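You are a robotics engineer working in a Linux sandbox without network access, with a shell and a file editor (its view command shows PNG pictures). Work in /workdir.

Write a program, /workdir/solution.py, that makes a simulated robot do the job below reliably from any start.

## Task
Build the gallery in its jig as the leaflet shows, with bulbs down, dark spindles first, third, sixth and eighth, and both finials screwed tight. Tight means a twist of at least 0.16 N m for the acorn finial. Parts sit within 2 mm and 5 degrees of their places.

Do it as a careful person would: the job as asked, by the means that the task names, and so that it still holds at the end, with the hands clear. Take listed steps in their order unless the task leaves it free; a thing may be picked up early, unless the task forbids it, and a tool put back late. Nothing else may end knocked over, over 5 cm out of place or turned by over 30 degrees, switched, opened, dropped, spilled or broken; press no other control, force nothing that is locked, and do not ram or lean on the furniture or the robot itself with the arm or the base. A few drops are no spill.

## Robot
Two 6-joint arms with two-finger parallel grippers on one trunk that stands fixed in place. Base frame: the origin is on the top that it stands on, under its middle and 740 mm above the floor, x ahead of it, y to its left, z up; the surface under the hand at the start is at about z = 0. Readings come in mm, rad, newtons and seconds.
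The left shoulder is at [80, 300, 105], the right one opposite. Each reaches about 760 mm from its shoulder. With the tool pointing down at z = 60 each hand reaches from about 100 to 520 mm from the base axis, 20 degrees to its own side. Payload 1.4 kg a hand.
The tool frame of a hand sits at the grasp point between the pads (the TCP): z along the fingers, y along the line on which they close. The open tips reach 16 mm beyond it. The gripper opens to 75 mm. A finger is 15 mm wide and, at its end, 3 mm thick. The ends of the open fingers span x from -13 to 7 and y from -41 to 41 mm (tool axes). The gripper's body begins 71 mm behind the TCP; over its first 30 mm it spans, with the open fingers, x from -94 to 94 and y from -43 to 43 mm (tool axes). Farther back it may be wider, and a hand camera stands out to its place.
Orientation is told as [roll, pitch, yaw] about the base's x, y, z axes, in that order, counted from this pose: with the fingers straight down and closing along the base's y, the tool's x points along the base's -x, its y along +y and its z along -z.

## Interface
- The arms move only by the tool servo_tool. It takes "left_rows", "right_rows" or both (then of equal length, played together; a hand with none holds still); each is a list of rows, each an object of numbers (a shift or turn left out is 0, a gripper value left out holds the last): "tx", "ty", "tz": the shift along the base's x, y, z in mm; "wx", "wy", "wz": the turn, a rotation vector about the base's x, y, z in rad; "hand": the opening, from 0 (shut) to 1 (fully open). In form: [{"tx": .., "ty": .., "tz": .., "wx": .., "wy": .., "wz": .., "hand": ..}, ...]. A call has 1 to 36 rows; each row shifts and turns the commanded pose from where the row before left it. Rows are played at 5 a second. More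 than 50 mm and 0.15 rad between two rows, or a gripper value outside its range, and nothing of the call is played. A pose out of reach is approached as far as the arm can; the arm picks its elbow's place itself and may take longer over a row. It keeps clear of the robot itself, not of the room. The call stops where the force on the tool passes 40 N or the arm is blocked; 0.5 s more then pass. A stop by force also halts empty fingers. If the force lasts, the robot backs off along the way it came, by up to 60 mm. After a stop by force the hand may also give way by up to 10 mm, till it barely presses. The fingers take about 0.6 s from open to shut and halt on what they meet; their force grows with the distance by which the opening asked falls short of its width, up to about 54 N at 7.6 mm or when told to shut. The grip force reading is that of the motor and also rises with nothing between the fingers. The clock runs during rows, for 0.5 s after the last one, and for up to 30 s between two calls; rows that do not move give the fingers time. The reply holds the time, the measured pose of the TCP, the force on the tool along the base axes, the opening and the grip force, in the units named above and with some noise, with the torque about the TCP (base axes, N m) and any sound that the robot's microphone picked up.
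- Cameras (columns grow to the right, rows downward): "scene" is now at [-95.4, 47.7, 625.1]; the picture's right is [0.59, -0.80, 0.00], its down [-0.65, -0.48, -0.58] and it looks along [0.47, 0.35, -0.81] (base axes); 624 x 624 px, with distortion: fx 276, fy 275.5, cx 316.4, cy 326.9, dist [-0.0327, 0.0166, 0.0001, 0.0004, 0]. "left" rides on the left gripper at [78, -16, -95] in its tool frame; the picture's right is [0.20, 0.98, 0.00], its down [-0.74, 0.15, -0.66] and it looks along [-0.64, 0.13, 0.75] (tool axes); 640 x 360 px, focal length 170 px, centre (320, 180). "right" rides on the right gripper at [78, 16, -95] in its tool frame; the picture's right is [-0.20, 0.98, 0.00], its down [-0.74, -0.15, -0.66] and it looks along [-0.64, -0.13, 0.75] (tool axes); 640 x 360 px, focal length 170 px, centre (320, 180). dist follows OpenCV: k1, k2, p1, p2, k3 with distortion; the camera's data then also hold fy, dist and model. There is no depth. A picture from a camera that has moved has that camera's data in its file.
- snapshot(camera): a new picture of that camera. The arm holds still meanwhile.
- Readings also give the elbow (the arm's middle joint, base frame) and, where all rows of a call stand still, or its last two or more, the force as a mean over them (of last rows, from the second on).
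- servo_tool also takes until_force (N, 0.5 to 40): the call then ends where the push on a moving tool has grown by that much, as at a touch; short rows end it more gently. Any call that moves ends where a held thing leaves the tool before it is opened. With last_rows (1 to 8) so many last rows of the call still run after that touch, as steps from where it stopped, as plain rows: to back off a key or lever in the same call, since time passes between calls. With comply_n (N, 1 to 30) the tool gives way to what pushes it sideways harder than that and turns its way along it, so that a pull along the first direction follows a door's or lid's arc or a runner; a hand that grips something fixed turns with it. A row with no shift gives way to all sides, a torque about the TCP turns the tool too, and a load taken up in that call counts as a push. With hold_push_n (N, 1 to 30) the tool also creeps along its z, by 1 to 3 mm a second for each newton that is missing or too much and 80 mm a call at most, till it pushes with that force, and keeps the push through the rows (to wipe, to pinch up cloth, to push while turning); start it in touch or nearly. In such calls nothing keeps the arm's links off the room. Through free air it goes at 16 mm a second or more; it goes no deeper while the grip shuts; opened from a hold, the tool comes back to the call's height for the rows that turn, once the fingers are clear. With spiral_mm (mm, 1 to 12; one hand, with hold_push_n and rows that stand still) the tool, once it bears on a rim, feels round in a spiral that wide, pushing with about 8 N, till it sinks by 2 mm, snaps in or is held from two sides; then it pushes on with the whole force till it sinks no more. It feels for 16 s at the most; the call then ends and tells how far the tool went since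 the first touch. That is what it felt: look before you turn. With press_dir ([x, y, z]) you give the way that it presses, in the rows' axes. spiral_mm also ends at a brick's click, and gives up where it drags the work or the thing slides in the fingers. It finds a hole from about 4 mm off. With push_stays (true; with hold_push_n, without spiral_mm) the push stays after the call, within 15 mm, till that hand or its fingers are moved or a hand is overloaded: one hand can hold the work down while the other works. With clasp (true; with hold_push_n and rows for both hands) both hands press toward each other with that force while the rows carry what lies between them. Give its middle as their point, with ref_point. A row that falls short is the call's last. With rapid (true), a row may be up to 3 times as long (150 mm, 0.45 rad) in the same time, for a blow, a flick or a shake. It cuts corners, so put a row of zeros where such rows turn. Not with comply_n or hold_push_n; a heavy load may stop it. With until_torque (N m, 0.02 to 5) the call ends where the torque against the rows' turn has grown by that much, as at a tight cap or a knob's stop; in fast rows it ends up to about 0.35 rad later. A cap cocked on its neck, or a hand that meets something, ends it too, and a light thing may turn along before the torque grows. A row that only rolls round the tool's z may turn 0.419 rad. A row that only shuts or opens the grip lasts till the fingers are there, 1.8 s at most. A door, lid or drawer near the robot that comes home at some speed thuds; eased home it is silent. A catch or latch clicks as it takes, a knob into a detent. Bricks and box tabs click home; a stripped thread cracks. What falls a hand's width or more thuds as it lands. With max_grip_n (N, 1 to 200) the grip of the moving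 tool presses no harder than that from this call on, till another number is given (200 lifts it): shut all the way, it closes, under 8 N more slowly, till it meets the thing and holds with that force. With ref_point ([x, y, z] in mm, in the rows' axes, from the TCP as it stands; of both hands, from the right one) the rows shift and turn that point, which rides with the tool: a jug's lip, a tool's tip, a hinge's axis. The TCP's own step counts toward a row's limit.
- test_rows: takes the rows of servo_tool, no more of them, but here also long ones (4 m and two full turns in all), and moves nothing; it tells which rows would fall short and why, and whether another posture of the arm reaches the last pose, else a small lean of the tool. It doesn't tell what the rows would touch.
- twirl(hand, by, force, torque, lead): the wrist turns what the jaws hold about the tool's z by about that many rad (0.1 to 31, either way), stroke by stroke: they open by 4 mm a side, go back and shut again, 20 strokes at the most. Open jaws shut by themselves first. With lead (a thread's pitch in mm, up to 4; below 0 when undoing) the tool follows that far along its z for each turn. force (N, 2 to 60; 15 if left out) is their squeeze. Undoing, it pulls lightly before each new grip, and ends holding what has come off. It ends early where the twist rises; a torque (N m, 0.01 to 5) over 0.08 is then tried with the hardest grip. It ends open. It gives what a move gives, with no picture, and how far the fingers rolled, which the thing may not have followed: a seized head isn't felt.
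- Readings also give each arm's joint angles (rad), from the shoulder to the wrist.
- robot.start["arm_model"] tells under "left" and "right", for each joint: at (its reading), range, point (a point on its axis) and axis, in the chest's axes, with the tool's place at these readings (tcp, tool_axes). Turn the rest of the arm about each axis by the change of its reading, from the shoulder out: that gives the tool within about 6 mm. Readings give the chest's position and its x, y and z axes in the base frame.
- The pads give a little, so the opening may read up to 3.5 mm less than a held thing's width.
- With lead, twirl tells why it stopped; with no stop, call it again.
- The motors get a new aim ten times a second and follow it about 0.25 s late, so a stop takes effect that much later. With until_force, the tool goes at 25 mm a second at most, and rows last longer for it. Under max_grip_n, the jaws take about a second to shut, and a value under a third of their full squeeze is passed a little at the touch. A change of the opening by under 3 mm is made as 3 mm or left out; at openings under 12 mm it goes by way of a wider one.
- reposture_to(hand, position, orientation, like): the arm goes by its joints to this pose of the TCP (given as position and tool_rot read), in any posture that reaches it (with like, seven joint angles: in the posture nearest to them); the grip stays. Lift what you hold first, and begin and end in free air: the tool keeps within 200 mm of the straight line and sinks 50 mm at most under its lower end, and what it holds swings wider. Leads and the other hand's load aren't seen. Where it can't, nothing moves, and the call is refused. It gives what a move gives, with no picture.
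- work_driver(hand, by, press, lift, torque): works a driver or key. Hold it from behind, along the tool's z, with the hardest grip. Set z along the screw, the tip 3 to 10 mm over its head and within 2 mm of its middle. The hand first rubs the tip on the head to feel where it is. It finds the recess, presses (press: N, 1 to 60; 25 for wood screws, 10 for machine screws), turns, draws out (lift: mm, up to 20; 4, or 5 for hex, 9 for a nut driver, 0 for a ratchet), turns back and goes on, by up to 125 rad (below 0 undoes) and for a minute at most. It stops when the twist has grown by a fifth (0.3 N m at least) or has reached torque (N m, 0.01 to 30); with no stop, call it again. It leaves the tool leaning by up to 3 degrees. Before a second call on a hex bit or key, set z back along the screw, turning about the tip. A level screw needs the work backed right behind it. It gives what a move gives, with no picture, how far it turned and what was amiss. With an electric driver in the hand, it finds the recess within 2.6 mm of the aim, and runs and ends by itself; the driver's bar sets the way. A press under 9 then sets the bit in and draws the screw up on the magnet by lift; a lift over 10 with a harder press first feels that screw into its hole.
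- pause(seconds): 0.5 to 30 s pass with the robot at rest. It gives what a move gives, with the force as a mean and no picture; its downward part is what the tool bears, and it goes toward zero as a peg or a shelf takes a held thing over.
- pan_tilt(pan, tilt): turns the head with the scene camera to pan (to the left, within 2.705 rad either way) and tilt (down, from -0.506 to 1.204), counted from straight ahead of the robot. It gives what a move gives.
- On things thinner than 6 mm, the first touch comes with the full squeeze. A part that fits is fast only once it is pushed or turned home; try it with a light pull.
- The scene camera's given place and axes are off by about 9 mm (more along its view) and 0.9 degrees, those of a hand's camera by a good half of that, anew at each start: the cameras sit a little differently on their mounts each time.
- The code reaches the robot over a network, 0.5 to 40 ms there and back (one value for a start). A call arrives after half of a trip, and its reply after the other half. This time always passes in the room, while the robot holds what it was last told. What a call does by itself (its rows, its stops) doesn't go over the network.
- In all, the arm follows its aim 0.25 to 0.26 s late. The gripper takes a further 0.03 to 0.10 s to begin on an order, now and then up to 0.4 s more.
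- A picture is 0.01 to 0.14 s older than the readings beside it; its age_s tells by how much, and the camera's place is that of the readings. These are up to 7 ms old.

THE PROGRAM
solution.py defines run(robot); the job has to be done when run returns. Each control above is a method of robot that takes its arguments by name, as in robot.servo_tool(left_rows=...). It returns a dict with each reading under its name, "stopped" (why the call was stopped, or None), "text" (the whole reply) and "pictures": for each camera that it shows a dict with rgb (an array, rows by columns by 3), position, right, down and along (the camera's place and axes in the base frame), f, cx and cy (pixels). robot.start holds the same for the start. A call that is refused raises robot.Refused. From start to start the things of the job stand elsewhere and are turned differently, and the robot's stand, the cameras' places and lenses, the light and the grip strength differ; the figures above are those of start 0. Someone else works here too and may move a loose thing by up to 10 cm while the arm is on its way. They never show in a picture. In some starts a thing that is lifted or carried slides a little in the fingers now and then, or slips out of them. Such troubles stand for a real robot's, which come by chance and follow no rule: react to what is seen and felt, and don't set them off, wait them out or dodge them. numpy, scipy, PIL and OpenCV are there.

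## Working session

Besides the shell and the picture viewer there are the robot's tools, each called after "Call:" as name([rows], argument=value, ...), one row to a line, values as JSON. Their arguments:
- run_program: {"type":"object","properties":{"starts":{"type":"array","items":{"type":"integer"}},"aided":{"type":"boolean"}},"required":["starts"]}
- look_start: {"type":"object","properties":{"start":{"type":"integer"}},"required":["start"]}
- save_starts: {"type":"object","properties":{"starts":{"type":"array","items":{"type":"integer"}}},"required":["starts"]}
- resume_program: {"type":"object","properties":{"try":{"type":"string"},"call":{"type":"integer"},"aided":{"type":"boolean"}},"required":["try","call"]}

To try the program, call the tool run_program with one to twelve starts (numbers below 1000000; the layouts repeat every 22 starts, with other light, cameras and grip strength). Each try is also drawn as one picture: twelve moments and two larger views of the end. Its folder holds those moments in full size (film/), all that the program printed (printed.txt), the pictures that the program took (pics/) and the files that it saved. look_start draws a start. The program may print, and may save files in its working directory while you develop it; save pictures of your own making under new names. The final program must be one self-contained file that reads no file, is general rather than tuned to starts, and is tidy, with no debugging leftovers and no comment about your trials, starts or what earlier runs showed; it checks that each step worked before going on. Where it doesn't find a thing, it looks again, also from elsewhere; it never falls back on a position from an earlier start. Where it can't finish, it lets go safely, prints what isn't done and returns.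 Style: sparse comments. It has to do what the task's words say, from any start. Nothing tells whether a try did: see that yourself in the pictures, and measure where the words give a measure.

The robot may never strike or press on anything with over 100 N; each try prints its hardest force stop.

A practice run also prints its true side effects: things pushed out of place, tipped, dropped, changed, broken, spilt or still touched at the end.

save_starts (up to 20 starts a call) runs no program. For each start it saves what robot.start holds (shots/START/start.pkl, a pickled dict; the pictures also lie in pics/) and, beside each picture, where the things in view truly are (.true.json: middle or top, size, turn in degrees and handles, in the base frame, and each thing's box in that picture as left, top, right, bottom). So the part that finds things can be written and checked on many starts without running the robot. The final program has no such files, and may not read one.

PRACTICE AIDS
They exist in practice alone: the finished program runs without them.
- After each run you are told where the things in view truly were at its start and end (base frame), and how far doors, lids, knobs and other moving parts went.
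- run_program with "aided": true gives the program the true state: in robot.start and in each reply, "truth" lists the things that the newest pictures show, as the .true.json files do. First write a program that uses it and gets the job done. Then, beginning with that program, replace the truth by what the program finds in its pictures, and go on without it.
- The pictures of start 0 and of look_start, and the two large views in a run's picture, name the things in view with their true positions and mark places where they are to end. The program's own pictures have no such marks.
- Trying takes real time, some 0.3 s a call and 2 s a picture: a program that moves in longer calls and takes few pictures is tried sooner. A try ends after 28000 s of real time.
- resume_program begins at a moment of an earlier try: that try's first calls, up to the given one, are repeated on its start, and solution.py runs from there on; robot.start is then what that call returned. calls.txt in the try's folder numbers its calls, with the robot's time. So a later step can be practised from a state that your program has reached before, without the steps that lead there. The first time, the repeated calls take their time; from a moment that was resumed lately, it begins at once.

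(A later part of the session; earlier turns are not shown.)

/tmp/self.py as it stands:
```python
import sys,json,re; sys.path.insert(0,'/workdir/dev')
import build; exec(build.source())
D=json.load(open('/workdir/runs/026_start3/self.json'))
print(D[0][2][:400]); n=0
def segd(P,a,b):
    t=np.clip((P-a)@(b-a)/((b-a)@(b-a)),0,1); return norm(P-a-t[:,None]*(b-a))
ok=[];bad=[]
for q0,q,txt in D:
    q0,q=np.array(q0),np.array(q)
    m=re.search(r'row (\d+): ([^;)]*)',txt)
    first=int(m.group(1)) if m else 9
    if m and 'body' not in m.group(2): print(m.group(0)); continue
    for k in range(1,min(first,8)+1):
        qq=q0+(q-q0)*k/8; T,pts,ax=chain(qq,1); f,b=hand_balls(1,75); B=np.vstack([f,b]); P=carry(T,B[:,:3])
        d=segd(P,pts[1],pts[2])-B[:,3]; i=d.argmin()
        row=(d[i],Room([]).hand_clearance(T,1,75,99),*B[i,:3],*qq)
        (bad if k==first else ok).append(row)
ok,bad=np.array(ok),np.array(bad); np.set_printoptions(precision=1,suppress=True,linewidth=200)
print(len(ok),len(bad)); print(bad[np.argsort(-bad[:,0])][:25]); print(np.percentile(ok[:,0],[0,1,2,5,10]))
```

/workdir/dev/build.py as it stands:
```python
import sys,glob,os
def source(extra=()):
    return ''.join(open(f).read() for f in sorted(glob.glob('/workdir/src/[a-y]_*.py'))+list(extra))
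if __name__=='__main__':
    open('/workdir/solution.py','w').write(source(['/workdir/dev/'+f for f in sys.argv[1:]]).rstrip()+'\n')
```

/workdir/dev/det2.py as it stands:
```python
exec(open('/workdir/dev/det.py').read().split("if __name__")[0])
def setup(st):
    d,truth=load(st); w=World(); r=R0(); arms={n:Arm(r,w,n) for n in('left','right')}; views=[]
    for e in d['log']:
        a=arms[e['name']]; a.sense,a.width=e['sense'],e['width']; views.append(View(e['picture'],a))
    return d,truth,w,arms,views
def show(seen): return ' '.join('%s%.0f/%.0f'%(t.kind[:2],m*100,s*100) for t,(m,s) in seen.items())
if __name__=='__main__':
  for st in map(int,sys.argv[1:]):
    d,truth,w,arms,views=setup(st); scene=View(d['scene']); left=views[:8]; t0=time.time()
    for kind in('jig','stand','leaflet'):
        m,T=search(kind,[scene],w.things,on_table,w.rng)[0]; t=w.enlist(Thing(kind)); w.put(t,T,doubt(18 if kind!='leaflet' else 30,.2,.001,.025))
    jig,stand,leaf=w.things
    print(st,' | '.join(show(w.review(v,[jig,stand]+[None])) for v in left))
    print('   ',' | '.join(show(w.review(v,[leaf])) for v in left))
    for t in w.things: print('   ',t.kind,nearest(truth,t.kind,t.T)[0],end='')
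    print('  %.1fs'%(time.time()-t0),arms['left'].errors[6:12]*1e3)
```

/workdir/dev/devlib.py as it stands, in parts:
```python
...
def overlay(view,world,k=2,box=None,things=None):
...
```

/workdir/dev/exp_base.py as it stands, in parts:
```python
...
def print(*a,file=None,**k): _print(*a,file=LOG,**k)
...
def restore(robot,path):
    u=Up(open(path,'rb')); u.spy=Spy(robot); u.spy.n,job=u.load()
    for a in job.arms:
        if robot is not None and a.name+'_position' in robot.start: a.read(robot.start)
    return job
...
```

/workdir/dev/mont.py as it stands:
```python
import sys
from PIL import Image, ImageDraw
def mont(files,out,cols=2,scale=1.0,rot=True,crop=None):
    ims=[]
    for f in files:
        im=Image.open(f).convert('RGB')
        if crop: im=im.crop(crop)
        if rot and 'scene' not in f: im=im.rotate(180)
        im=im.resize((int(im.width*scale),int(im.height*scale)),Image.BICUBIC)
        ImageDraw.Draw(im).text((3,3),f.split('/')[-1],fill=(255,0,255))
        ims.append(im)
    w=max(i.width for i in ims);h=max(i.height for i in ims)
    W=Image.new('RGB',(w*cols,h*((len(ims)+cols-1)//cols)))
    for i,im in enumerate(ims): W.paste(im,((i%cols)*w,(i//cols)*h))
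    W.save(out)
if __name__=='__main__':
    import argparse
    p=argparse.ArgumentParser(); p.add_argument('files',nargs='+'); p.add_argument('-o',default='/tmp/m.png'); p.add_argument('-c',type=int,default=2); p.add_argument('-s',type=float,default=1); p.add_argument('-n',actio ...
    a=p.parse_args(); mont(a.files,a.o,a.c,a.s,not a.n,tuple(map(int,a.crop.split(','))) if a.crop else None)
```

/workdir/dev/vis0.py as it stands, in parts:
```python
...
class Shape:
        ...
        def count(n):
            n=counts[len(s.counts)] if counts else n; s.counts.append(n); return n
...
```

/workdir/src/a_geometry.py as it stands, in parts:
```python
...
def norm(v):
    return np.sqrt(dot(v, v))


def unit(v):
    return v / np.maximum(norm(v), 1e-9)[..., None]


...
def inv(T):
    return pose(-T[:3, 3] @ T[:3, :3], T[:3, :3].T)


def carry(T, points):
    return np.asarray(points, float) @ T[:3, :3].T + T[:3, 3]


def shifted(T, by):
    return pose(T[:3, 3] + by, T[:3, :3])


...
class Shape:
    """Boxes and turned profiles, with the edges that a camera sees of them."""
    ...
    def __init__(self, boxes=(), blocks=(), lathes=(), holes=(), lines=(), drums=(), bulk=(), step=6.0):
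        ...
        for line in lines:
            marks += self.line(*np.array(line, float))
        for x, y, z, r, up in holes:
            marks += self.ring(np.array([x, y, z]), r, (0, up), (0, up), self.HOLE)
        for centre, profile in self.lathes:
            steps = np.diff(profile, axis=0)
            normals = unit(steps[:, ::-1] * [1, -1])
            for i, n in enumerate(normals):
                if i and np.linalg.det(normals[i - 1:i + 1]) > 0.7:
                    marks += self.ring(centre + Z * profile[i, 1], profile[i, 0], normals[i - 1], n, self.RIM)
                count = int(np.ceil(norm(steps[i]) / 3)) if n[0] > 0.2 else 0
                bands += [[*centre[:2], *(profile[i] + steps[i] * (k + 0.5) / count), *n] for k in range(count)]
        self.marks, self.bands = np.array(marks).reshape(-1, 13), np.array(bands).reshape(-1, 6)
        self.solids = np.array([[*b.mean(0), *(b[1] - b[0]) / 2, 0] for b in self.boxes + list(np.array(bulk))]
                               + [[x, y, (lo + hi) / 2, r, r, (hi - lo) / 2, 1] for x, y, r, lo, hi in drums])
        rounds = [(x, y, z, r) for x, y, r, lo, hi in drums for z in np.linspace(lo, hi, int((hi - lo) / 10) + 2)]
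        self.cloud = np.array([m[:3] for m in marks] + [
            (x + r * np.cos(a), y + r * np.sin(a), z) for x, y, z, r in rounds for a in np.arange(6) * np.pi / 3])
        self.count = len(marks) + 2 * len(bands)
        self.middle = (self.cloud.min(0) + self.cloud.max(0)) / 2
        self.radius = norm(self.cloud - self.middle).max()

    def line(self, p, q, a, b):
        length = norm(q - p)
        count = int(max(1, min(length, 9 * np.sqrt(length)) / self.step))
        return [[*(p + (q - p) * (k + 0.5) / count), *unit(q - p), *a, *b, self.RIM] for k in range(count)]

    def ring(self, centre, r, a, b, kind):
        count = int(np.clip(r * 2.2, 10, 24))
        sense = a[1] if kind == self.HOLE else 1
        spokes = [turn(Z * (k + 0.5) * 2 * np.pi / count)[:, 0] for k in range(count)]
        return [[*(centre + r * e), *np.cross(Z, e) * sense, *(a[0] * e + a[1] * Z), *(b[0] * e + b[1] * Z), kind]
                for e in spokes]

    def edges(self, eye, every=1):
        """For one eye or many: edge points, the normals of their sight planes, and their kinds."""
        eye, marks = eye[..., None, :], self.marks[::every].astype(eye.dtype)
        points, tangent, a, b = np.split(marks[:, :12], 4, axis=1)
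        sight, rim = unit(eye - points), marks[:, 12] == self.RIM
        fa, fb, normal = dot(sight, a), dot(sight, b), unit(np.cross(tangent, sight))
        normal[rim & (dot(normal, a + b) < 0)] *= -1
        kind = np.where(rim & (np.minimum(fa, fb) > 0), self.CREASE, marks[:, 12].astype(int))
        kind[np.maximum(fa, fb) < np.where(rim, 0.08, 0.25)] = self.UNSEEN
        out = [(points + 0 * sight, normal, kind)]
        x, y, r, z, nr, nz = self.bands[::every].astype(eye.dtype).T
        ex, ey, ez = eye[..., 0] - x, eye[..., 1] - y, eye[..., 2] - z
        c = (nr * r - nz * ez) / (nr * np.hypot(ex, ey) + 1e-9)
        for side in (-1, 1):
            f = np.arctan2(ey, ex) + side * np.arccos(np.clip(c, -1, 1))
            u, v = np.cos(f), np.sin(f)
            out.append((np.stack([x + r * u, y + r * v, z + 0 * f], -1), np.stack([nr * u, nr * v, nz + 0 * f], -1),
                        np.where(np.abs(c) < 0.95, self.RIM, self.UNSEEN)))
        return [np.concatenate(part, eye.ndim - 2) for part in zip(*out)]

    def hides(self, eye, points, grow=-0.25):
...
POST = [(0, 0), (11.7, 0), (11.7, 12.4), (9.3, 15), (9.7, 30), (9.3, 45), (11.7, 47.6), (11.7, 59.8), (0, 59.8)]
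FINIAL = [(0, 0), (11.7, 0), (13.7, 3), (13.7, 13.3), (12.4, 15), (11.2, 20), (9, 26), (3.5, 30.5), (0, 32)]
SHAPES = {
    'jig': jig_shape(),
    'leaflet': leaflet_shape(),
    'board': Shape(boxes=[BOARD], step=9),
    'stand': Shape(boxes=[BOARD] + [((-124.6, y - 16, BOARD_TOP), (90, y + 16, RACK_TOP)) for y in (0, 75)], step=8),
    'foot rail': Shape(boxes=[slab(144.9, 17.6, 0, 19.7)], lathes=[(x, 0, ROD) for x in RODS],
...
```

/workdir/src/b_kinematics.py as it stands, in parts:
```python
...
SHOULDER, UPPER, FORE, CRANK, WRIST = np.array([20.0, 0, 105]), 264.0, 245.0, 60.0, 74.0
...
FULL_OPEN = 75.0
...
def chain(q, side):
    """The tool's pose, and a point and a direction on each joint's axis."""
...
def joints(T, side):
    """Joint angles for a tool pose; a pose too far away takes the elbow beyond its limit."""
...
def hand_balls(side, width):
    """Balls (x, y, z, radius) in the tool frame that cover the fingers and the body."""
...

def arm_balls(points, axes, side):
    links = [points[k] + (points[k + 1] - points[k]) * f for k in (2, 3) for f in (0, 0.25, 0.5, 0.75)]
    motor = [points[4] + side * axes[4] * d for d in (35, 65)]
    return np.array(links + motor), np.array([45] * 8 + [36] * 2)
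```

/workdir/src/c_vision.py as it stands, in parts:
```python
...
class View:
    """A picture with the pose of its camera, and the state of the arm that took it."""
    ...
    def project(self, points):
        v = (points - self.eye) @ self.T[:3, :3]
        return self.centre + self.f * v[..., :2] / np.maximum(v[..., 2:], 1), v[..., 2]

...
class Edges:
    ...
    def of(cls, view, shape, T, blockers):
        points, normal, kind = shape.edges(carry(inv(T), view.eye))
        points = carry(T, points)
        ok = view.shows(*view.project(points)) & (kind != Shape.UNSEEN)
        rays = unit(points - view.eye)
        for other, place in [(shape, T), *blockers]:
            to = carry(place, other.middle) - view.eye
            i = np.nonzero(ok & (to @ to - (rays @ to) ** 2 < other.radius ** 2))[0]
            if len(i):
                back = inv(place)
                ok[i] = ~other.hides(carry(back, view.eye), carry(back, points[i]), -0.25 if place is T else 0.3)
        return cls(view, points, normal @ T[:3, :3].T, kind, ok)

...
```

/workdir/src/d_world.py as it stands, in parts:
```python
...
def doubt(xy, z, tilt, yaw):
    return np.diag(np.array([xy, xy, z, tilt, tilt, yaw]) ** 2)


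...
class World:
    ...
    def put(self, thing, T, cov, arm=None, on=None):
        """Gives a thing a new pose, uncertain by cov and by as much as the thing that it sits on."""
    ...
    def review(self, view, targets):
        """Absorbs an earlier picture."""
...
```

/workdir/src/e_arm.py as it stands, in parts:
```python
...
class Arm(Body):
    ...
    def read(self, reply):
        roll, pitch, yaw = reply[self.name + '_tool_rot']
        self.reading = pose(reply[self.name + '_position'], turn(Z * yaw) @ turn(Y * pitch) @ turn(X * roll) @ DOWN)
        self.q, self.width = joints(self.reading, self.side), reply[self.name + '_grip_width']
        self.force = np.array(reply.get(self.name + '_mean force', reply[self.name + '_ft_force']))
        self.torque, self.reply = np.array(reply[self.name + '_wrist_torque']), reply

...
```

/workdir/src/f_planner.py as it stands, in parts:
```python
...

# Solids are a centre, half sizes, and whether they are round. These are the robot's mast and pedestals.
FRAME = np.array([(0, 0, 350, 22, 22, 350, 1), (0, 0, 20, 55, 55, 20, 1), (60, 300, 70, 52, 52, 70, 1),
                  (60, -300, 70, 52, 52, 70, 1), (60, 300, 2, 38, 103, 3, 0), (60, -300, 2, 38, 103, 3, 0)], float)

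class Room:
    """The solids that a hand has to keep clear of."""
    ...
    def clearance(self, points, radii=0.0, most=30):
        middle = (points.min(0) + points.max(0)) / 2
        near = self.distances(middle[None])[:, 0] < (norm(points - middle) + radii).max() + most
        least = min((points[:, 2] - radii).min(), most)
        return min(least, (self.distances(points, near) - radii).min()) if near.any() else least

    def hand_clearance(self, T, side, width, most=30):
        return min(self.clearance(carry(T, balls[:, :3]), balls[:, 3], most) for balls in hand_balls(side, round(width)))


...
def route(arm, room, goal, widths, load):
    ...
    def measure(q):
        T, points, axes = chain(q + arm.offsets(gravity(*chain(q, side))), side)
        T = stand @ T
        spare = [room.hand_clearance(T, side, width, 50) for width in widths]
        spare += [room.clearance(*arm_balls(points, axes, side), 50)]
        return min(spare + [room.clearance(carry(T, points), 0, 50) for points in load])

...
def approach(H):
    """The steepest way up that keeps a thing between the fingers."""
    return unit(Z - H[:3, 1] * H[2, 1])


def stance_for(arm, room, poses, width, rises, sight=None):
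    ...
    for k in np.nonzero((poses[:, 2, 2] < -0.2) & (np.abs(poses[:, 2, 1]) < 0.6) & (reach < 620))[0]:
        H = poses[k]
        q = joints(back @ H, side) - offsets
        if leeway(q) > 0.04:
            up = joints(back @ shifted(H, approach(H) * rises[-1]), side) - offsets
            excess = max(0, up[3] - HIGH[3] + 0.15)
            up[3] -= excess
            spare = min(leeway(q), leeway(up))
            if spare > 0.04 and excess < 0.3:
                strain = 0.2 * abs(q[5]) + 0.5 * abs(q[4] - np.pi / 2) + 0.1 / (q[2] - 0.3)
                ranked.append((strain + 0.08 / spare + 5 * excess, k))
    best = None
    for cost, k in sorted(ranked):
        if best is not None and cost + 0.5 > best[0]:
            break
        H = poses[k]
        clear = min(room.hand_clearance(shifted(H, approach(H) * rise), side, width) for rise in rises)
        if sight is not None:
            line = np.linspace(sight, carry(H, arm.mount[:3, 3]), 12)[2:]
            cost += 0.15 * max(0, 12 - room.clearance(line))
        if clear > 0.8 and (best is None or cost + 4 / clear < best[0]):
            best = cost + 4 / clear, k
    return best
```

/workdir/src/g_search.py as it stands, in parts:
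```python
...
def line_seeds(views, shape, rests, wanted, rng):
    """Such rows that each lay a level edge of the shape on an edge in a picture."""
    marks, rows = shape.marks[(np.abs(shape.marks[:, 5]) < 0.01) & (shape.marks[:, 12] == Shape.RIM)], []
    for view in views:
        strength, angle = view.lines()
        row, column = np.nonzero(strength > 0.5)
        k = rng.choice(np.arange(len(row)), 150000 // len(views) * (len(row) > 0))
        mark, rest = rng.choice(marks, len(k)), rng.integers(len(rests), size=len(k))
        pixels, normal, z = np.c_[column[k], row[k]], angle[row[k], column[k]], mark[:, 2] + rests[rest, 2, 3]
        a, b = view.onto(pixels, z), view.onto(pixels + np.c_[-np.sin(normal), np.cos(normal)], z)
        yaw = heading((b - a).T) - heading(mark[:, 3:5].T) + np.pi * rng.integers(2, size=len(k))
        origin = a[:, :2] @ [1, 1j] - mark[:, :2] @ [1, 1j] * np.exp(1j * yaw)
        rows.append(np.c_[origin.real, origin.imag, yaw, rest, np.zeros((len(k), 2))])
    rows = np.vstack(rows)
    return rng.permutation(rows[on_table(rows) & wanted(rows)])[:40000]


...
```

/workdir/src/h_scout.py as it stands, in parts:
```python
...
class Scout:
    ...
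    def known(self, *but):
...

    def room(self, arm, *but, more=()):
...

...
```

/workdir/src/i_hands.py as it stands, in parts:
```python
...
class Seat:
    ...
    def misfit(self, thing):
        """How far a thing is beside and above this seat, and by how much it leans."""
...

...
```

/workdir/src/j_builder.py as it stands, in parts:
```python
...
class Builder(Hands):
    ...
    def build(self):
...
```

```bash
cd /workdir; cat >> /tmp/self.py <<'E'
def feats(qq):
    T,pts,ax=chain(qq,1); f,b=hand_balls(1,75); B=np.vstack([f,b]); P=carry(T,B[:,:3]); r=B[:,3]
    up=(segd(P,pts[1],pts[2])-r).min(); ped=(segd(P,np.array([60,300,0.]),np.array([60,300,105.]))-r).min(); mast=(np.hypot(P[:,0],P[:,1])-r).min()
    sh=(segd(P,pts[1]-ax[1]*30,pts[1]+ax[1]*30)-r).min()
    am=arm_balls(pts,ax,1); am=(np.hypot(am[0][:,0],am[0][:,1])-am[1]).min()
    return up,ped,sh,mast,am,(P[:,2]-r).min(),*(T[:3,3]-[60,300,0])
FB=np.array([feats(r[5:]) for r in bad]); FO=np.array([feats(r[5:]) for r in ok])
print(FB[np.argsort(-np.minimum(FB[:,0],FB[:,1]))][:22])
for U in (45,55,65,75):
  for Pd in (55,65,75,85):
    for M in (30,45):
      rej=lambda F:(F[:,0]<U)|(F[:,1]<Pd)|(F[:,3]<M)
      print(U,Pd,M,(~rej(FB)).sum(),rej(FO).sum(),end=' | ')
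  print()
E
python /tmp/self.py | tail -27
```

```text
[25.4 45.1 51.  61.1 72.5]
[[ 103.7  106.6  103.6  410.   326.3    1.9    7.6  147.8   33.4]
 [  92.5  106.4   86.5  115.3  216.9    4.    43.2 -143.7   31.8]
 [  78.9   84.3   71.4  155.9  218.    42.8   37.4 -121.5   62.9]
 [  76.9   94.8   73.3  391.9  140.6    7.2   19.3  169.2   34.4]
 [  76.5   96.1   76.   399.2  206.9   16.4   26.2  137.9   35.9]
 [  76.4   95.8   75.5   83.6   75.9    5.    29.6 -143.4   29. ]
 [  75.3   92.7   74.7   86.9   61.2    7.5   16.9 -156.7   25.5]
 [  70.    87.4   66.4   86.1   52.9   14.8   24.9 -151.2   35.2]
 [  67.4   87.    65.5   96.7  129.9   14.2   14.  -138.5   40.4]
 [  63.5   83.1   62.9  123.7  147.9   45.5   17.4 -138.6   63.1]
 [  57.6   77.3   55.1  372.1  149.5   54.7   16.9  141.5   73.2]
 [  54.4   73.2   51.8  356.9  207.7    1.1   77.6   96.7   25.4]
 [  52.    70.8   43.   353.   216.4   21.9   21.6  114.6   44.6]
 [  51.9   67.1   42.2  287.4  260.9   25.5  133.8   74.4   52.6]
 [  50.2   61.7   46.1  165.9  259.     2.1   86.1  -89.3   20. ]
 [  50.    65.2   49.2  247.9  248.7   20.9  100.5  -45.3   42.2]
 [  49.7   68.8   47.9  370.5  185.8   48.9   36.   115.4   69. ]
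 [  49.4   68.1   45.6  355.   148.1   25.6  113.    75.8   46.8]
 [  47.7   66.6   45.5  283.   254.9   24.1  134.    25.9   46.4]
 [  47.5   65.9   41.   137.3  252.5   73.    86.  -130.   110.2]
 [  46.8   60.    45.3  273.   197.7   11.8  114.2    0.    38.7]
 [  45.    61.2   30.6  362.7  245.5    1.    42.4  149.3   32.2]]
45 55 30 22 41 | 45 55 45 22 45 | 45 65 30 19 47 | 45 65 45 19 51 | 45 75 30 11 91 | 45 75 45 11 95 | 45 85 30 8 172 | 45 85 45 8 176 | 
55 55 30 11 115 | 55 55 45 11 119 | 55 65 30 11 116 | 55 65 45 11 120 | 55 75 30 11 140 | 55 75 45 11 144 | 55 85 30 8 208 | 55 85 45 8 212 | 
65 55 30 9 258 | 65 55 45 9 262 | 65 65 30 9 258 | 65 65 45 9 262 | 65 75 30 9 259 | 65 75 45 9 263 | 65 85 30 8 283 | 65 85 45 8 287 | 
75 55 30 7 457 | 75 55 45 7 460 | 75 65 30 7 457 | 75 65 45 7 460 | 75 75 30 7 457 | 75 75 45 7 460 | 75 85 30 6 457 | 75 85 45 6 460 | 
```

```bash
cd /workdir; python - <<'E'
def sub(p,a,b):
    s=open(p).read(); assert a in s,(p,a); open(p,'w').write(s.replace(a,b))
sub('src/f_planner.py','''# Solids are a centre, half sizes, and whether they are round. These are the robot's mast and pedestals.''','''# Solids are a centre, half sizes, and whether they are round. These are the robot's mast and pedestals, with a margin.''')
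sub('src/f_planner.py','''(60, 300, 2, 38, 103, 3, 0), (60, -300, 2, 38, 103, 3, 0)]''','''(60, 300, 0, 45, 155, 45, 0), (60, -300, 0, 45, 155, 45, 0)]''')
sub('src/b_kinematics.py','''def arm_balls(''','''def elbow_room(T, points, side):
    """How far the hand keeps from its own upper arm."""
    balls = np.vstack(hand_balls(side, round(FULL_OPEN)))
    v, along = carry(T, balls[:, :3]) - points[1], unit(points[2] - points[1])
    return (norm(v - np.outer(np.clip(v @ along, 0, UPPER), along)) - balls[:, 3]).min() - 56


def arm_balls(''')
sub('src/f_planner.py','''        spare += [room.clearance(*arm_balls(points, axes, side), 50)]''','''        spare += [room.clearance(*arm_balls(points, axes, side), 50), elbow_room(T, points, side) + 12]''')
sub('src/f_planner.py','''            if spare > 0.04 and excess < 0.3:
                strain = 0.2 * abs(q[5]) + 0.5 * abs(q[4] - np.pi / 2) + 0.1 / (q[2] - 0.3)''','''            if spare > 0.04 and excess < 0.3 and min(q[2], up[2]) > 0.6:
                strain = 0.2 * abs(q[5]) + 0.5 * abs(q[4] - np.pi / 2) + 0.2 / (q[2] - 0.45)''')
sub('src/f_planner.py','''        clear = min(room.hand_clearance(shifted(H, approach(H) * rise), side, width) for rise in rises)
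''','''        clear = min(room.hand_clearance(shifted(H, approach(H) * rise), side, width) for rise in rises)
        clear = min(clear, elbow_room(*chain(joints(back @ H, side), side)[:2], side))
''')
sub('src/a_geometry.py','''FINIAL = [(0, 0), (11.7, 0), (13.7, 3), (13.7, 13.3), (12.4, 15), (11.2, 20), (9, 26), (3.5, 30.5), (0, 32)]''','''FINIAL = [(0, 0), (12, 0), (13.7, 1.8), (13.7, 13.6), (10.8, 15.3), (11.3, 19), (9.7, 24), (6, 28.3), (0, 31.7)]''')
E
cat > /tmp/self2.py <<'E'
exec(open('/tmp/self.py').read().split("ok,bad=np.array")[0])
def rej(r):
    T,pts,ax=chain(np.array(r[5:]),1); return min(elbow_room(T,pts,1),Room([]).hand_clearance(T,1,75))
print(np.sort([rej(r) for r in bad])[::-1][:8].round(), np.mean([rej(r)<0 for r in ok]))
E
python /tmp/self2.py; ls runs/025_start44/pics | sed -n '1,6p;300,304p'; grep -nE "look" runs/025_start44/log.txt | grep -E " fi[0-9]" | sed -n '150,175p' | cut -c1-150
```

```text
every row is in reach
[ 2.  0. -0. -4. -4. -6. -6. -6.] 0.037582529202640935
000_left.json
000_left.png
000_right.json
000_right.png
000_scene.json
000_scene.png
504_left.png
508_left.json
508_left.png
516_left.json
516_left.png
```

```bash
cd /workdir; cat > dev/replay.py <<'E'
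import sys,json,glob,os; sys.path.insert(0,'/workdir/dev'); os.makedirs('/tmp/rp',exist_ok=True)
import build; _cwd=os.getcwd(); os.chdir('/tmp/rp'); exec(build.source(['/workdir/dev/devlib.py','/workdir/dev/exp_base.py'])); os.chdir(_cwd)
print=_print
from PIL import Image
class NoRobot:
    start={}; Refused=Exception
def load(path): return restore(NoRobot(),path)
def picture(run,n,name='left'):
    p=f'/workdir/runs/{run}/pics/{n:03d}_{name}'; d=json.load(open(p+'.json')); d['rgb']=np.array(Image.open(p+'.png').convert('RGB')); return d
E
cat > /tmp/fin.py <<'E'
exec(open('/workdir/dev/replay.py').read())
run='025_start44'; ns=sorted(int(os.path.basename(f).split('_')[0]) for f in glob.glob(f'/workdir/runs/{run}/pics/*_left.png'))
print(ns[-34:]); print(json.load(open(f'/workdir/runs/{run}/pics/{ns[-1]}_left.json')))
for ck,name,k in (('finial_1','finial 1',1084),('finial_2','finial 2',1356)):
  for n in [m for m in ns if m<=k][-3:]:
    J=load(f'/workdir/runs/{run}/{ck}.pkl'); a=J.arms[0]; a.width=39
    t,seat=J.done[name]; J.world.put(t,seat.T,doubt(.5,2,.01,1e-4),on=seat.on)
    v=View(picture(run,n),a); r=J.world.review(v,J.known())
    print(n,np.round(seat.misfit(t),2),np.round(r[t],2),' '.join('%s %.2f'%(nm,s.misfit(o)[1]) for nm,(o,s) in J.done.items() if 'rail' in nm or 'post' in nm))
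    t.match=1; c=v.project(t.middle)[0].astype(int); cv2.imwrite(f'/tmp/f{n}.png',overlay(v,J.world,6,(c[0]-45,max(c[1]-40,0),c[0]+45,c[1]+40))[...,::-1])
E
python /tmp/fin.py
```

```text
[1151, 1153, 1156, 1158, 1161, 1164, 1173, 1179, 1181, 1183, 1185, 1187, 1189, 1191, 1193, 1196, 1198, 1206, 1208, 1214, 1223, 1228, 1230, 1245, 1261, 1276, 1291, 1306, 1322, 1339, 1356, 1378, 1409, 1411]
{'position': [199.6, 524.5, 268.1], 'right': [0.8968, 0.4398, 0.0472], 'down': [0.3098, -0.7007, 0.6427], 'along': [0.3158, -0.5618, -0.7646], 'f': 170.2, 'cx': 320.0, 'cy': 180.0, 'age_s': 0.054}
1046 [0.2  3.35 0.  ] [0.84 0.36] foot rail 0.41 post 1 1.15 post 2 0.39 top rail 0.26
1060 [0.1  2.81 0.  ] [0.77 0.36] foot rail 0.41 post 1 1.13 post 2 0.39 top rail 0.26
1075 [0.18 2.5  0.  ] [0.81 0.34] foot rail 0.41 post 1 1.13 post 2 0.39 top rail 0.26
1322 [0.43 3.33 0.01] [0.85 0.34] foot rail 0.33 post 1 1.15 post 2 0.54 top rail 0.20
1339 [0.35 2.25 0.  ] [0.82 0.37] foot rail 0.32 post 1 1.15 post 2 0.54 top rail 0.20
1356 [0.45 1.57 0.  ] [0.73 0.37] foot rail 0.32 post 1 1.15 post 2 0.55 top rail 0.20
```

```bash
cd /workdir; sed -i "s/(('finial_1','finial 1',1084),('finial_2','finial 2',1356))/(('finial_1','finial 1',1140),('finial_2','finial 2',1412))/" /tmp/fin.py; python /tmp/fin.py | tail -6; ls /tmp/f1*.png; python dev/mont.py /tmp/f14{09,11}.png $(ls /tmp/f11[0-3]*.png | tail -2) -n -c 2 -o /tmp/m.png
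```

```text
[1151, 1153, 1156, 1158, 1161, 1164, 1173, 1179, 1181, 1183, 1185, 1187, 1189, 1191, 1193, 1196, 1198, 1206, 1208, 1214, 1223, 1228, 1230, 1245, 1261, 1276, 1291, 1306, 1322, 1339, 1356, 1378, 1409, 1411]
{'position': [199.6, 524.5, 268.1], 'right': [0.8968, 0.4398, 0.0472], 'down': [0.3098, -0.7007, 0.6427], 'along': [0.3158, -0.5618, -0.7646], 'f': 170.2, 'cx': 320.0, 'cy': 180.0, 'age_s': 0.054}
1132 [0.14 0.92 0.  ] [0.73 0.37] foot rail 0.41 post 1 1.15 post 2 0.39 top rail 0.27
1134 [0.14 0.86 0.  ] [0.89 0.38] foot rail 0.41 post 1 1.15 post 2 0.39 top rail 0.27
/tmp/f1046.png
/tmp/f1060.png
/tmp/f1075.png
/tmp/f1132.png
/tmp/f1134.png
/tmp/f1322.png
/tmp/f1339.png
/tmp/f1356.pngTraceback (most recent call last):
  File "/tmp/fin.py", line 9, in <module>
    print(n,np.round(seat.misfit(t),2),np.round(r[t],2),' '.join('%s %.2f'%(nm,s.misfit(o)[1]) for nm,(o,s) in J.done.items() if 'rail' in nm or 'post' in nm))
                                                ~^^^
KeyError: <__main__.Thing object at 0x7fc19dfa7c50>
Traceback (most recent call last):
  File "/workdir/dev/mont.py", line 19, in <module>
    a=p.parse_args(); mont(a.files,a.o,a.c,a.s,not a.n,tuple(map(int,a.crop.split(','))) if a.crop else None)
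                      ~~~~^^^^^^^^^^^^^^^^^^^^^^^^^^^^^^^^^^^^^^^^^^^^^^^^^^^^^^^^^^^^^^^^^^^^^^^^^^^^^^^^^^^
  File "/workdir/dev/mont.py", line 6, in mont
    im=Image.open(f).convert('RGB')
       ~~~~~~~~~~^^^
FileNotFoundError: [Errno 2] No such file or directory: '/tmp/f1409.png'
```

View /tmp/m.png

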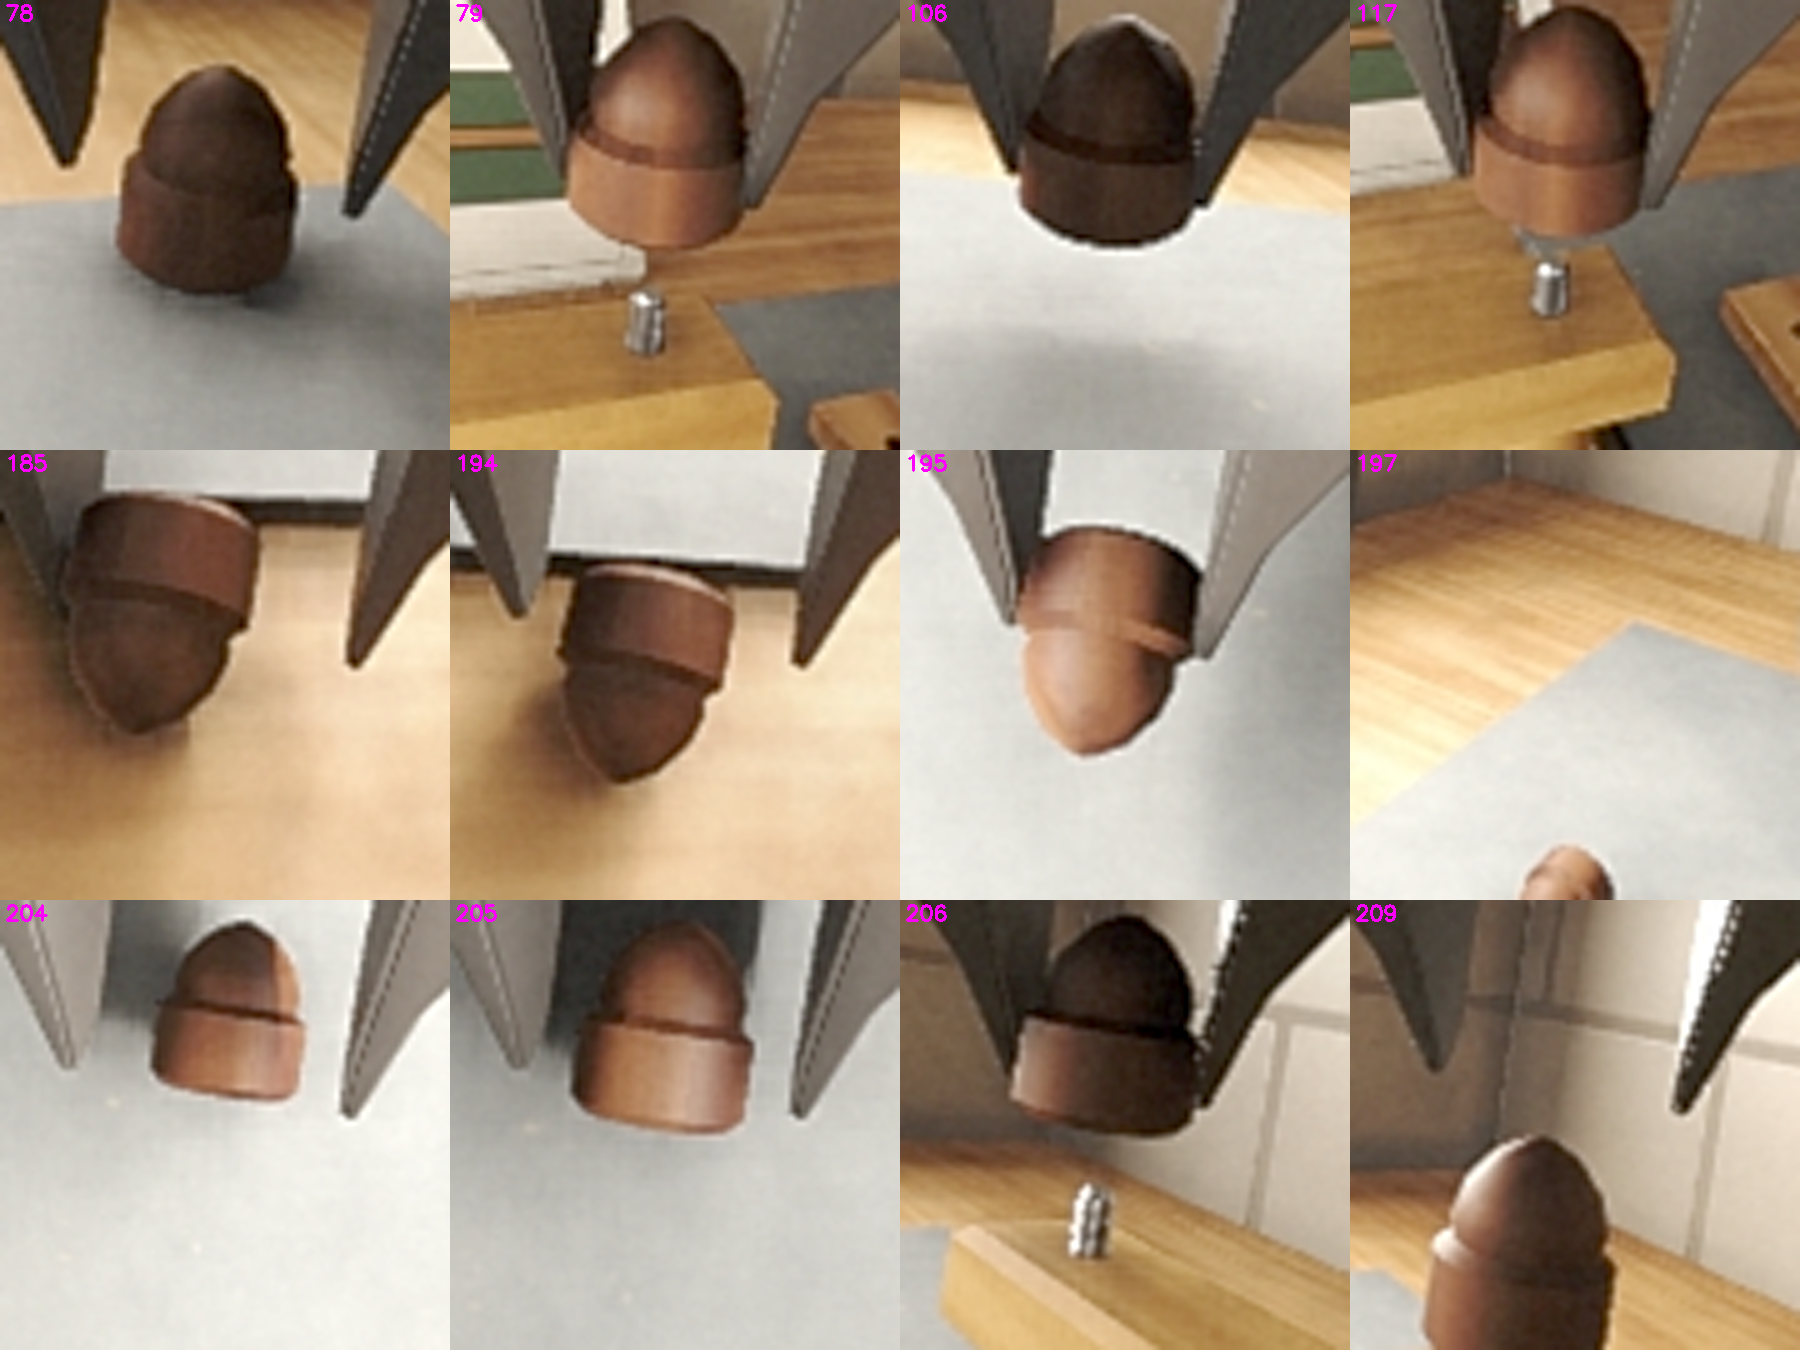

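```bash
cd /workdir; sed -i "s/np.round(r\[t\],2)/np.round(r.get(t,0),2)/; s/1140/1135/" /tmp/fin.py; python /tmp/fin.py | tail -6;  python dev/mont.py /tmp/f14{09,11}.png /tmp/f113[24].png -n -c 4 -s .8 -o /tmp/m.png
```

```text
1118 [0.17 1.   0.  ] [0.79 0.34] foot rail 0.41 post 1 1.14 post 2 0.39 top rail 0.26
1132 [0.14 0.92 0.  ] [0.73 0.37] foot rail 0.41 post 1 1.15 post 2 0.39 top rail 0.27
1134 [0.14 0.86 0.  ] [0.89 0.38] foot rail 0.41 post 1 1.15 post 2 0.39 top rail 0.27
1378 [0.39 0.87 0.  ] [0.83 0.37] foot rail 0.32 post 1 1.15 post 2 0.55 top rail 0.20
1409 [0. 0. 0.] [0.54 0.37] foot rail 0.33 post 1 1.15 post 2 0.54 top rail 0.21
1411 [0.29 0.63 0.  ] [0.77 0.38] foot rail 0.33 post 1 1.15 post 2 0.54 top rail 0.20
```

View /tmp/m.png

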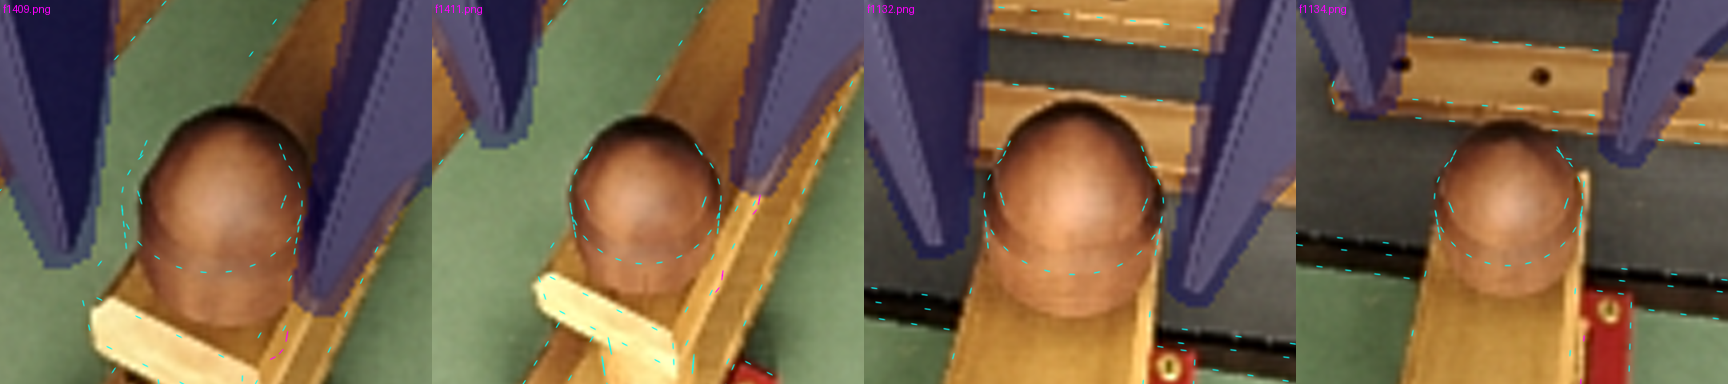

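```bash
cd /workdir; cat > dev/ed.py <<'E'
def sub(p,a,b,n=1):
    p='/workdir/'+p; s=open(p).read(); assert a in s,(p,a); assert n==0 or s.count(a)==n,(p,a,s.count(a)); open(p,'w').write(s.replace(a,b))
E
python - <<'E'
import sys; sys.path.insert(0,'dev'); from ed import sub
p='src/a_geometry.py'
sub(p,'''                if i and np.linalg.det(normals[i - 1:i + 1]) > 0.7:
                    marks += self.ring(centre + Z * profile[i, 1], profile[i, 0], normals[i - 1], n, self.RIM)
''','''                bend = np.linalg.det(normals[i - 1:i + 1]) if i else 0
                if bend > 0.3:
                    kind = self.CREASE if bend > 0.85 else self.UNSEEN
                    marks += self.ring(centre + Z * profile[i, 1], profile[i, 0], normals[i - 1], n, kind)
''')
sub(p,'''        self.count = len(marks) + 2 * len(bands)''','''        self.count = int(np.where(self.marks[:, 12] == self.UNSEEN, 0.4, 1).sum()) + 2 * len(bands)''')
sub(p,'''*unit(q - p), *a, *b, self.RIM] for k''','''*unit(q - p), *a, *b, self.CREASE] for k''')
sub(p,'''        sight, rim = unit(eye - points), marks[:, 12] == self.RIM''','''        sight, rim = unit(eye - points), marks[:, 12] != self.HOLE''')
sub(p,'''        kind = np.where(rim & (np.minimum(fa, fb) > 0), self.CREASE, marks[:, 12].astype(int))''','''        kind = np.where(np.minimum(fa, fb) > 0, marks[:, 12].astype(int), self.RIM)''')
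sub('src/g_search.py','''(shape.marks[:, 12] == Shape.RIM)]''','''(shape.marks[:, 12] == Shape.CREASE)]''')
E
cat > /tmp/fin2.py <<'E'
exec(open('/workdir/dev/replay.py').read())
print({k:(s.count,len(s.marks),len(s.bands)) for k,s in SHAPES.items()})
E
python /tmp/fin2.py; python /tmp/fin.py | tail -6;  python dev/mont.py /tmp/f14{09,11}.png /tmp/f113[24].png -n -c 4 -s .8 -o /tmp/m.png
```

```text
{'jig': (396, 396, 0), 'leaflet': (74, 74, 0), 'board': (144, 144, 0), 'stand': (328, 328, 0), 'foot rail': (368, 252, 58), 'top rail': (144, 144, 0), 'spindle': (126, 84, 31), 'post': (139, 116, 26), 'finial': (108, 140, 16)}
1118 [0.24 0.94 0.  ] [0.74 0.44] foot rail 0.41 post 1 1.15 post 2 0.39 top rail 0.26
1132 [ 0. -0.  0.] [0.72 0.46] foot rail 0.41 post 1 1.15 post 2 0.39 top rail 0.27
1134 [0.14 0.65 0.  ] [0.84 0.47] foot rail 0.41 post 1 1.15 post 2 0.39 top rail 0.27
1378 [0.37 1.03 0.  ] [0.8  0.44] foot rail 0.32 post 1 1.15 post 2 0.55 top rail 0.20
1409 [ 0. -0.  0.] [0.44 0.44] foot rail 0.33 post 1 1.15 post 2 0.54 top rail 0.21
1411 [0.29 0.51 0.  ] [0.75 0.48] foot rail 0.33 post 1 1.15 post 2 0.54 top rail 0.20
```

View /tmp/m.png

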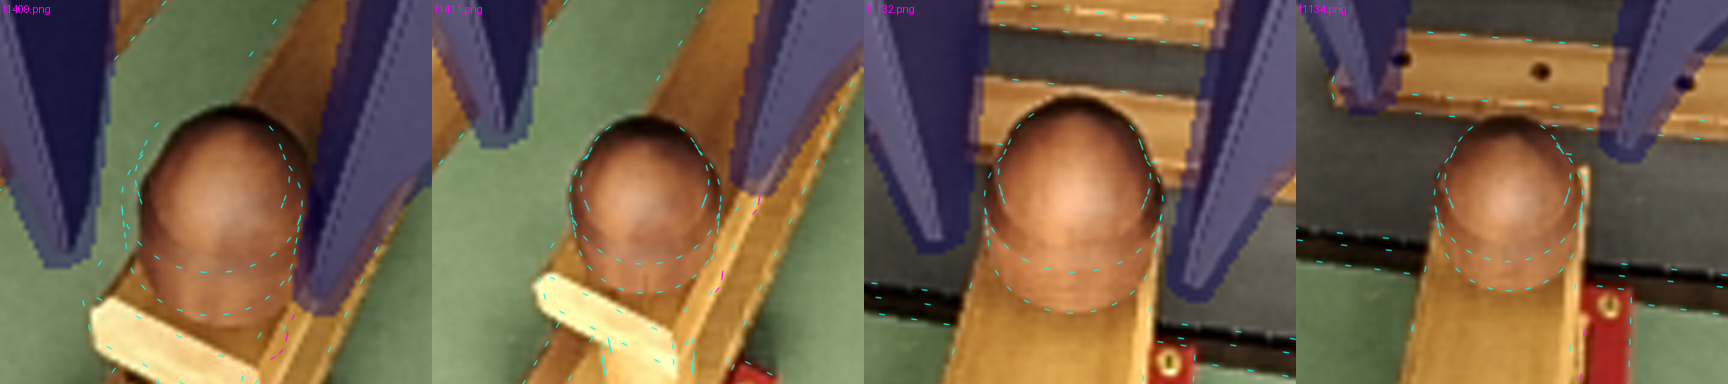

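```bash
cd /workdir; python - <<'E'
import sys; sys.path.insert(0,'dev'); from ed import sub
p='src/c_vision.py'
sub(p,'''        points, normal, kind = shape.edges(carry(inv(T), view.eye))
        points = carry(T, points)
''','''        eye = carry(inv(T), view.eye)
        points, normal, kind = shape.edges(eye)
        if not shape.boxes:
            beside = points + 0.8 * normal
            kind[(kind == Shape.RIM) & shape.hides(eye, 2 * beside - eye)] = Shape.CREASE
        points = carry(T, points)
''')
E
python /tmp/fin.py | tail -6; cat dev/det6.py; cat dev/exp11.py
```

```text
1118 [0.28 0.95 0.  ] [0.83 0.44] foot rail 0.41 post 1 1.16 post 2 0.39 top rail 0.27
1132 [0.17 1.28 0.  ] [0.73 0.46] foot rail 0.41 post 1 1.15 post 2 0.39 top rail 0.27
1134 [0.16 0.88 0.  ] [0.87 0.47] foot rail 0.41 post 1 1.15 post 2 0.39 top rail 0.27
1378 [0.38 1.13 0.  ] [0.83 0.44] foot rail 0.32 post 1 1.15 post 2 0.55 top rail 0.20
1409 [ 0. -0.  0.] [0.42 0.44] foot rail 0.33 post 1 1.15 post 2 0.54 top rail 0.21
1411 [0.33 0.63 0.  ] [0.77 0.48] foot rail 0.33 post 1 1.15 post 2 0.54 top rail 0.20
exec(open('/workdir/dev/det2.py').read().rsplit("if __name__",1)[0])
def crops(views,kind,T,n=3,k=4,h=24):
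    sh=SHAPES[kind]; c=carry(T,sh.middle); out=[]
    for v in sorted(views,key=lambda v:norm(v.eye-c)):
        p,d=v.project(c)
        if len(out)<n and v.shows(p,d):
            x,y=p.astype(int); im=np.pad(v.rgb,((h,h),(h,h),(0,0)))[y:y+2*h,x:x+2*h]; im=cv2.resize(im,None,fx=k,fy=k,interpolation=cv2.INTER_CUBIC)
            for q in Edges.of(v,sh,T,[]).pixels: cv2.circle(im,tuple(((q-[x-h,y-h]+.5)*k).astype(int)),1,(0,255,255),-1)
            out.append(im[::-1,::-1])
    return np.hstack(out+[np.zeros((2*h*k,2*h*k,3),np.uint8)]*(n-len(out))).copy()
if __name__=='__main__':
  rows=[]
  for arg in sys.argv[1:]:
    st,kd=arg.split(':'); st=int(st)
    d,truth=load(st); left=[View(e['picture']) for e in d['log'][:8]]; rng=np.random.default_rng(st)
    for kind,known,targets,Ts,masks in pickle.load(open(f'/tmp/cal{st}.pkl','rb')):
        if kind!=kd: continue
        things=[]
        for k,T in known: t=Thing(k); t.T=T; things.append(t)
        for v,T,m in zip(left,Ts,masks): v.T=T; v.mask=np.unpackbits(m).reshape(360,640); mask_known(v,things)
        res=search(kind,left,things,lambda p:norm(p[:,:2]-base_of(1)[:2])<700,rng); sh=SHAPES[kind]; picked=[]; ims=[]
        for m,T in res:
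            c=carry(T,sh.middle)
            if len(picked)<5 and all(norm(c-p)>25 for p in picked):
                picked.append(c); im=crops(left,kind,T,2); e=min(norm(c-t[0]) for t in targets)
                cv2.putText(im,'%s %.2f (%.0f,%.0f) e%.0f'%(arg,m,c[0],c[1],e),(3,14),0,.5,(255,0,255),2); ims.append(im)
        rows.append(np.hstack(ims+[ims[0]*0]*(5-len(ims))))
  cv2.imwrite('/tmp/m.png',np.vstack(rows)[...,::-1])
def run(robot):
    J=Scout(Spy(robot)); L,R=J.arms; w=J.world
    for a in J.arms: a.follow([raised(a.q,a.side,40)])
    R.follow([joints(stance(-1,*PARK['right']),-1)])
    views=J.sweep(L); jig,stand=J.new('jig'),J.new('stand'); J.find_from_above([jig,stand])
    for v in views: w.review(v,[jig,stand,None])
    for x,y in RACK_HOLES: w.put(J.new('spindle'),stand.T@flat(x,y,12),doubt(.7,.3,.02,1e-4),on=stand)
    for v in views: w.review(v,w.things[2:])
    for kind in('leaflet','foot rail','top rail','board','finial','finial','post','post'):
        t=J.new(kind); ok=J.find(L,t,views); print('FOUND',kind,ok)
    save(J,'found')
    pickle.dump([(v.rgb,v.state) for v in views],open('views.pkl','wb'))
    _print(J.robot.t,[(t.kind[:2],t.middle.round().tolist(),round(np.degrees(lean(t.T)))) for t in w.things[-4:]])
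```

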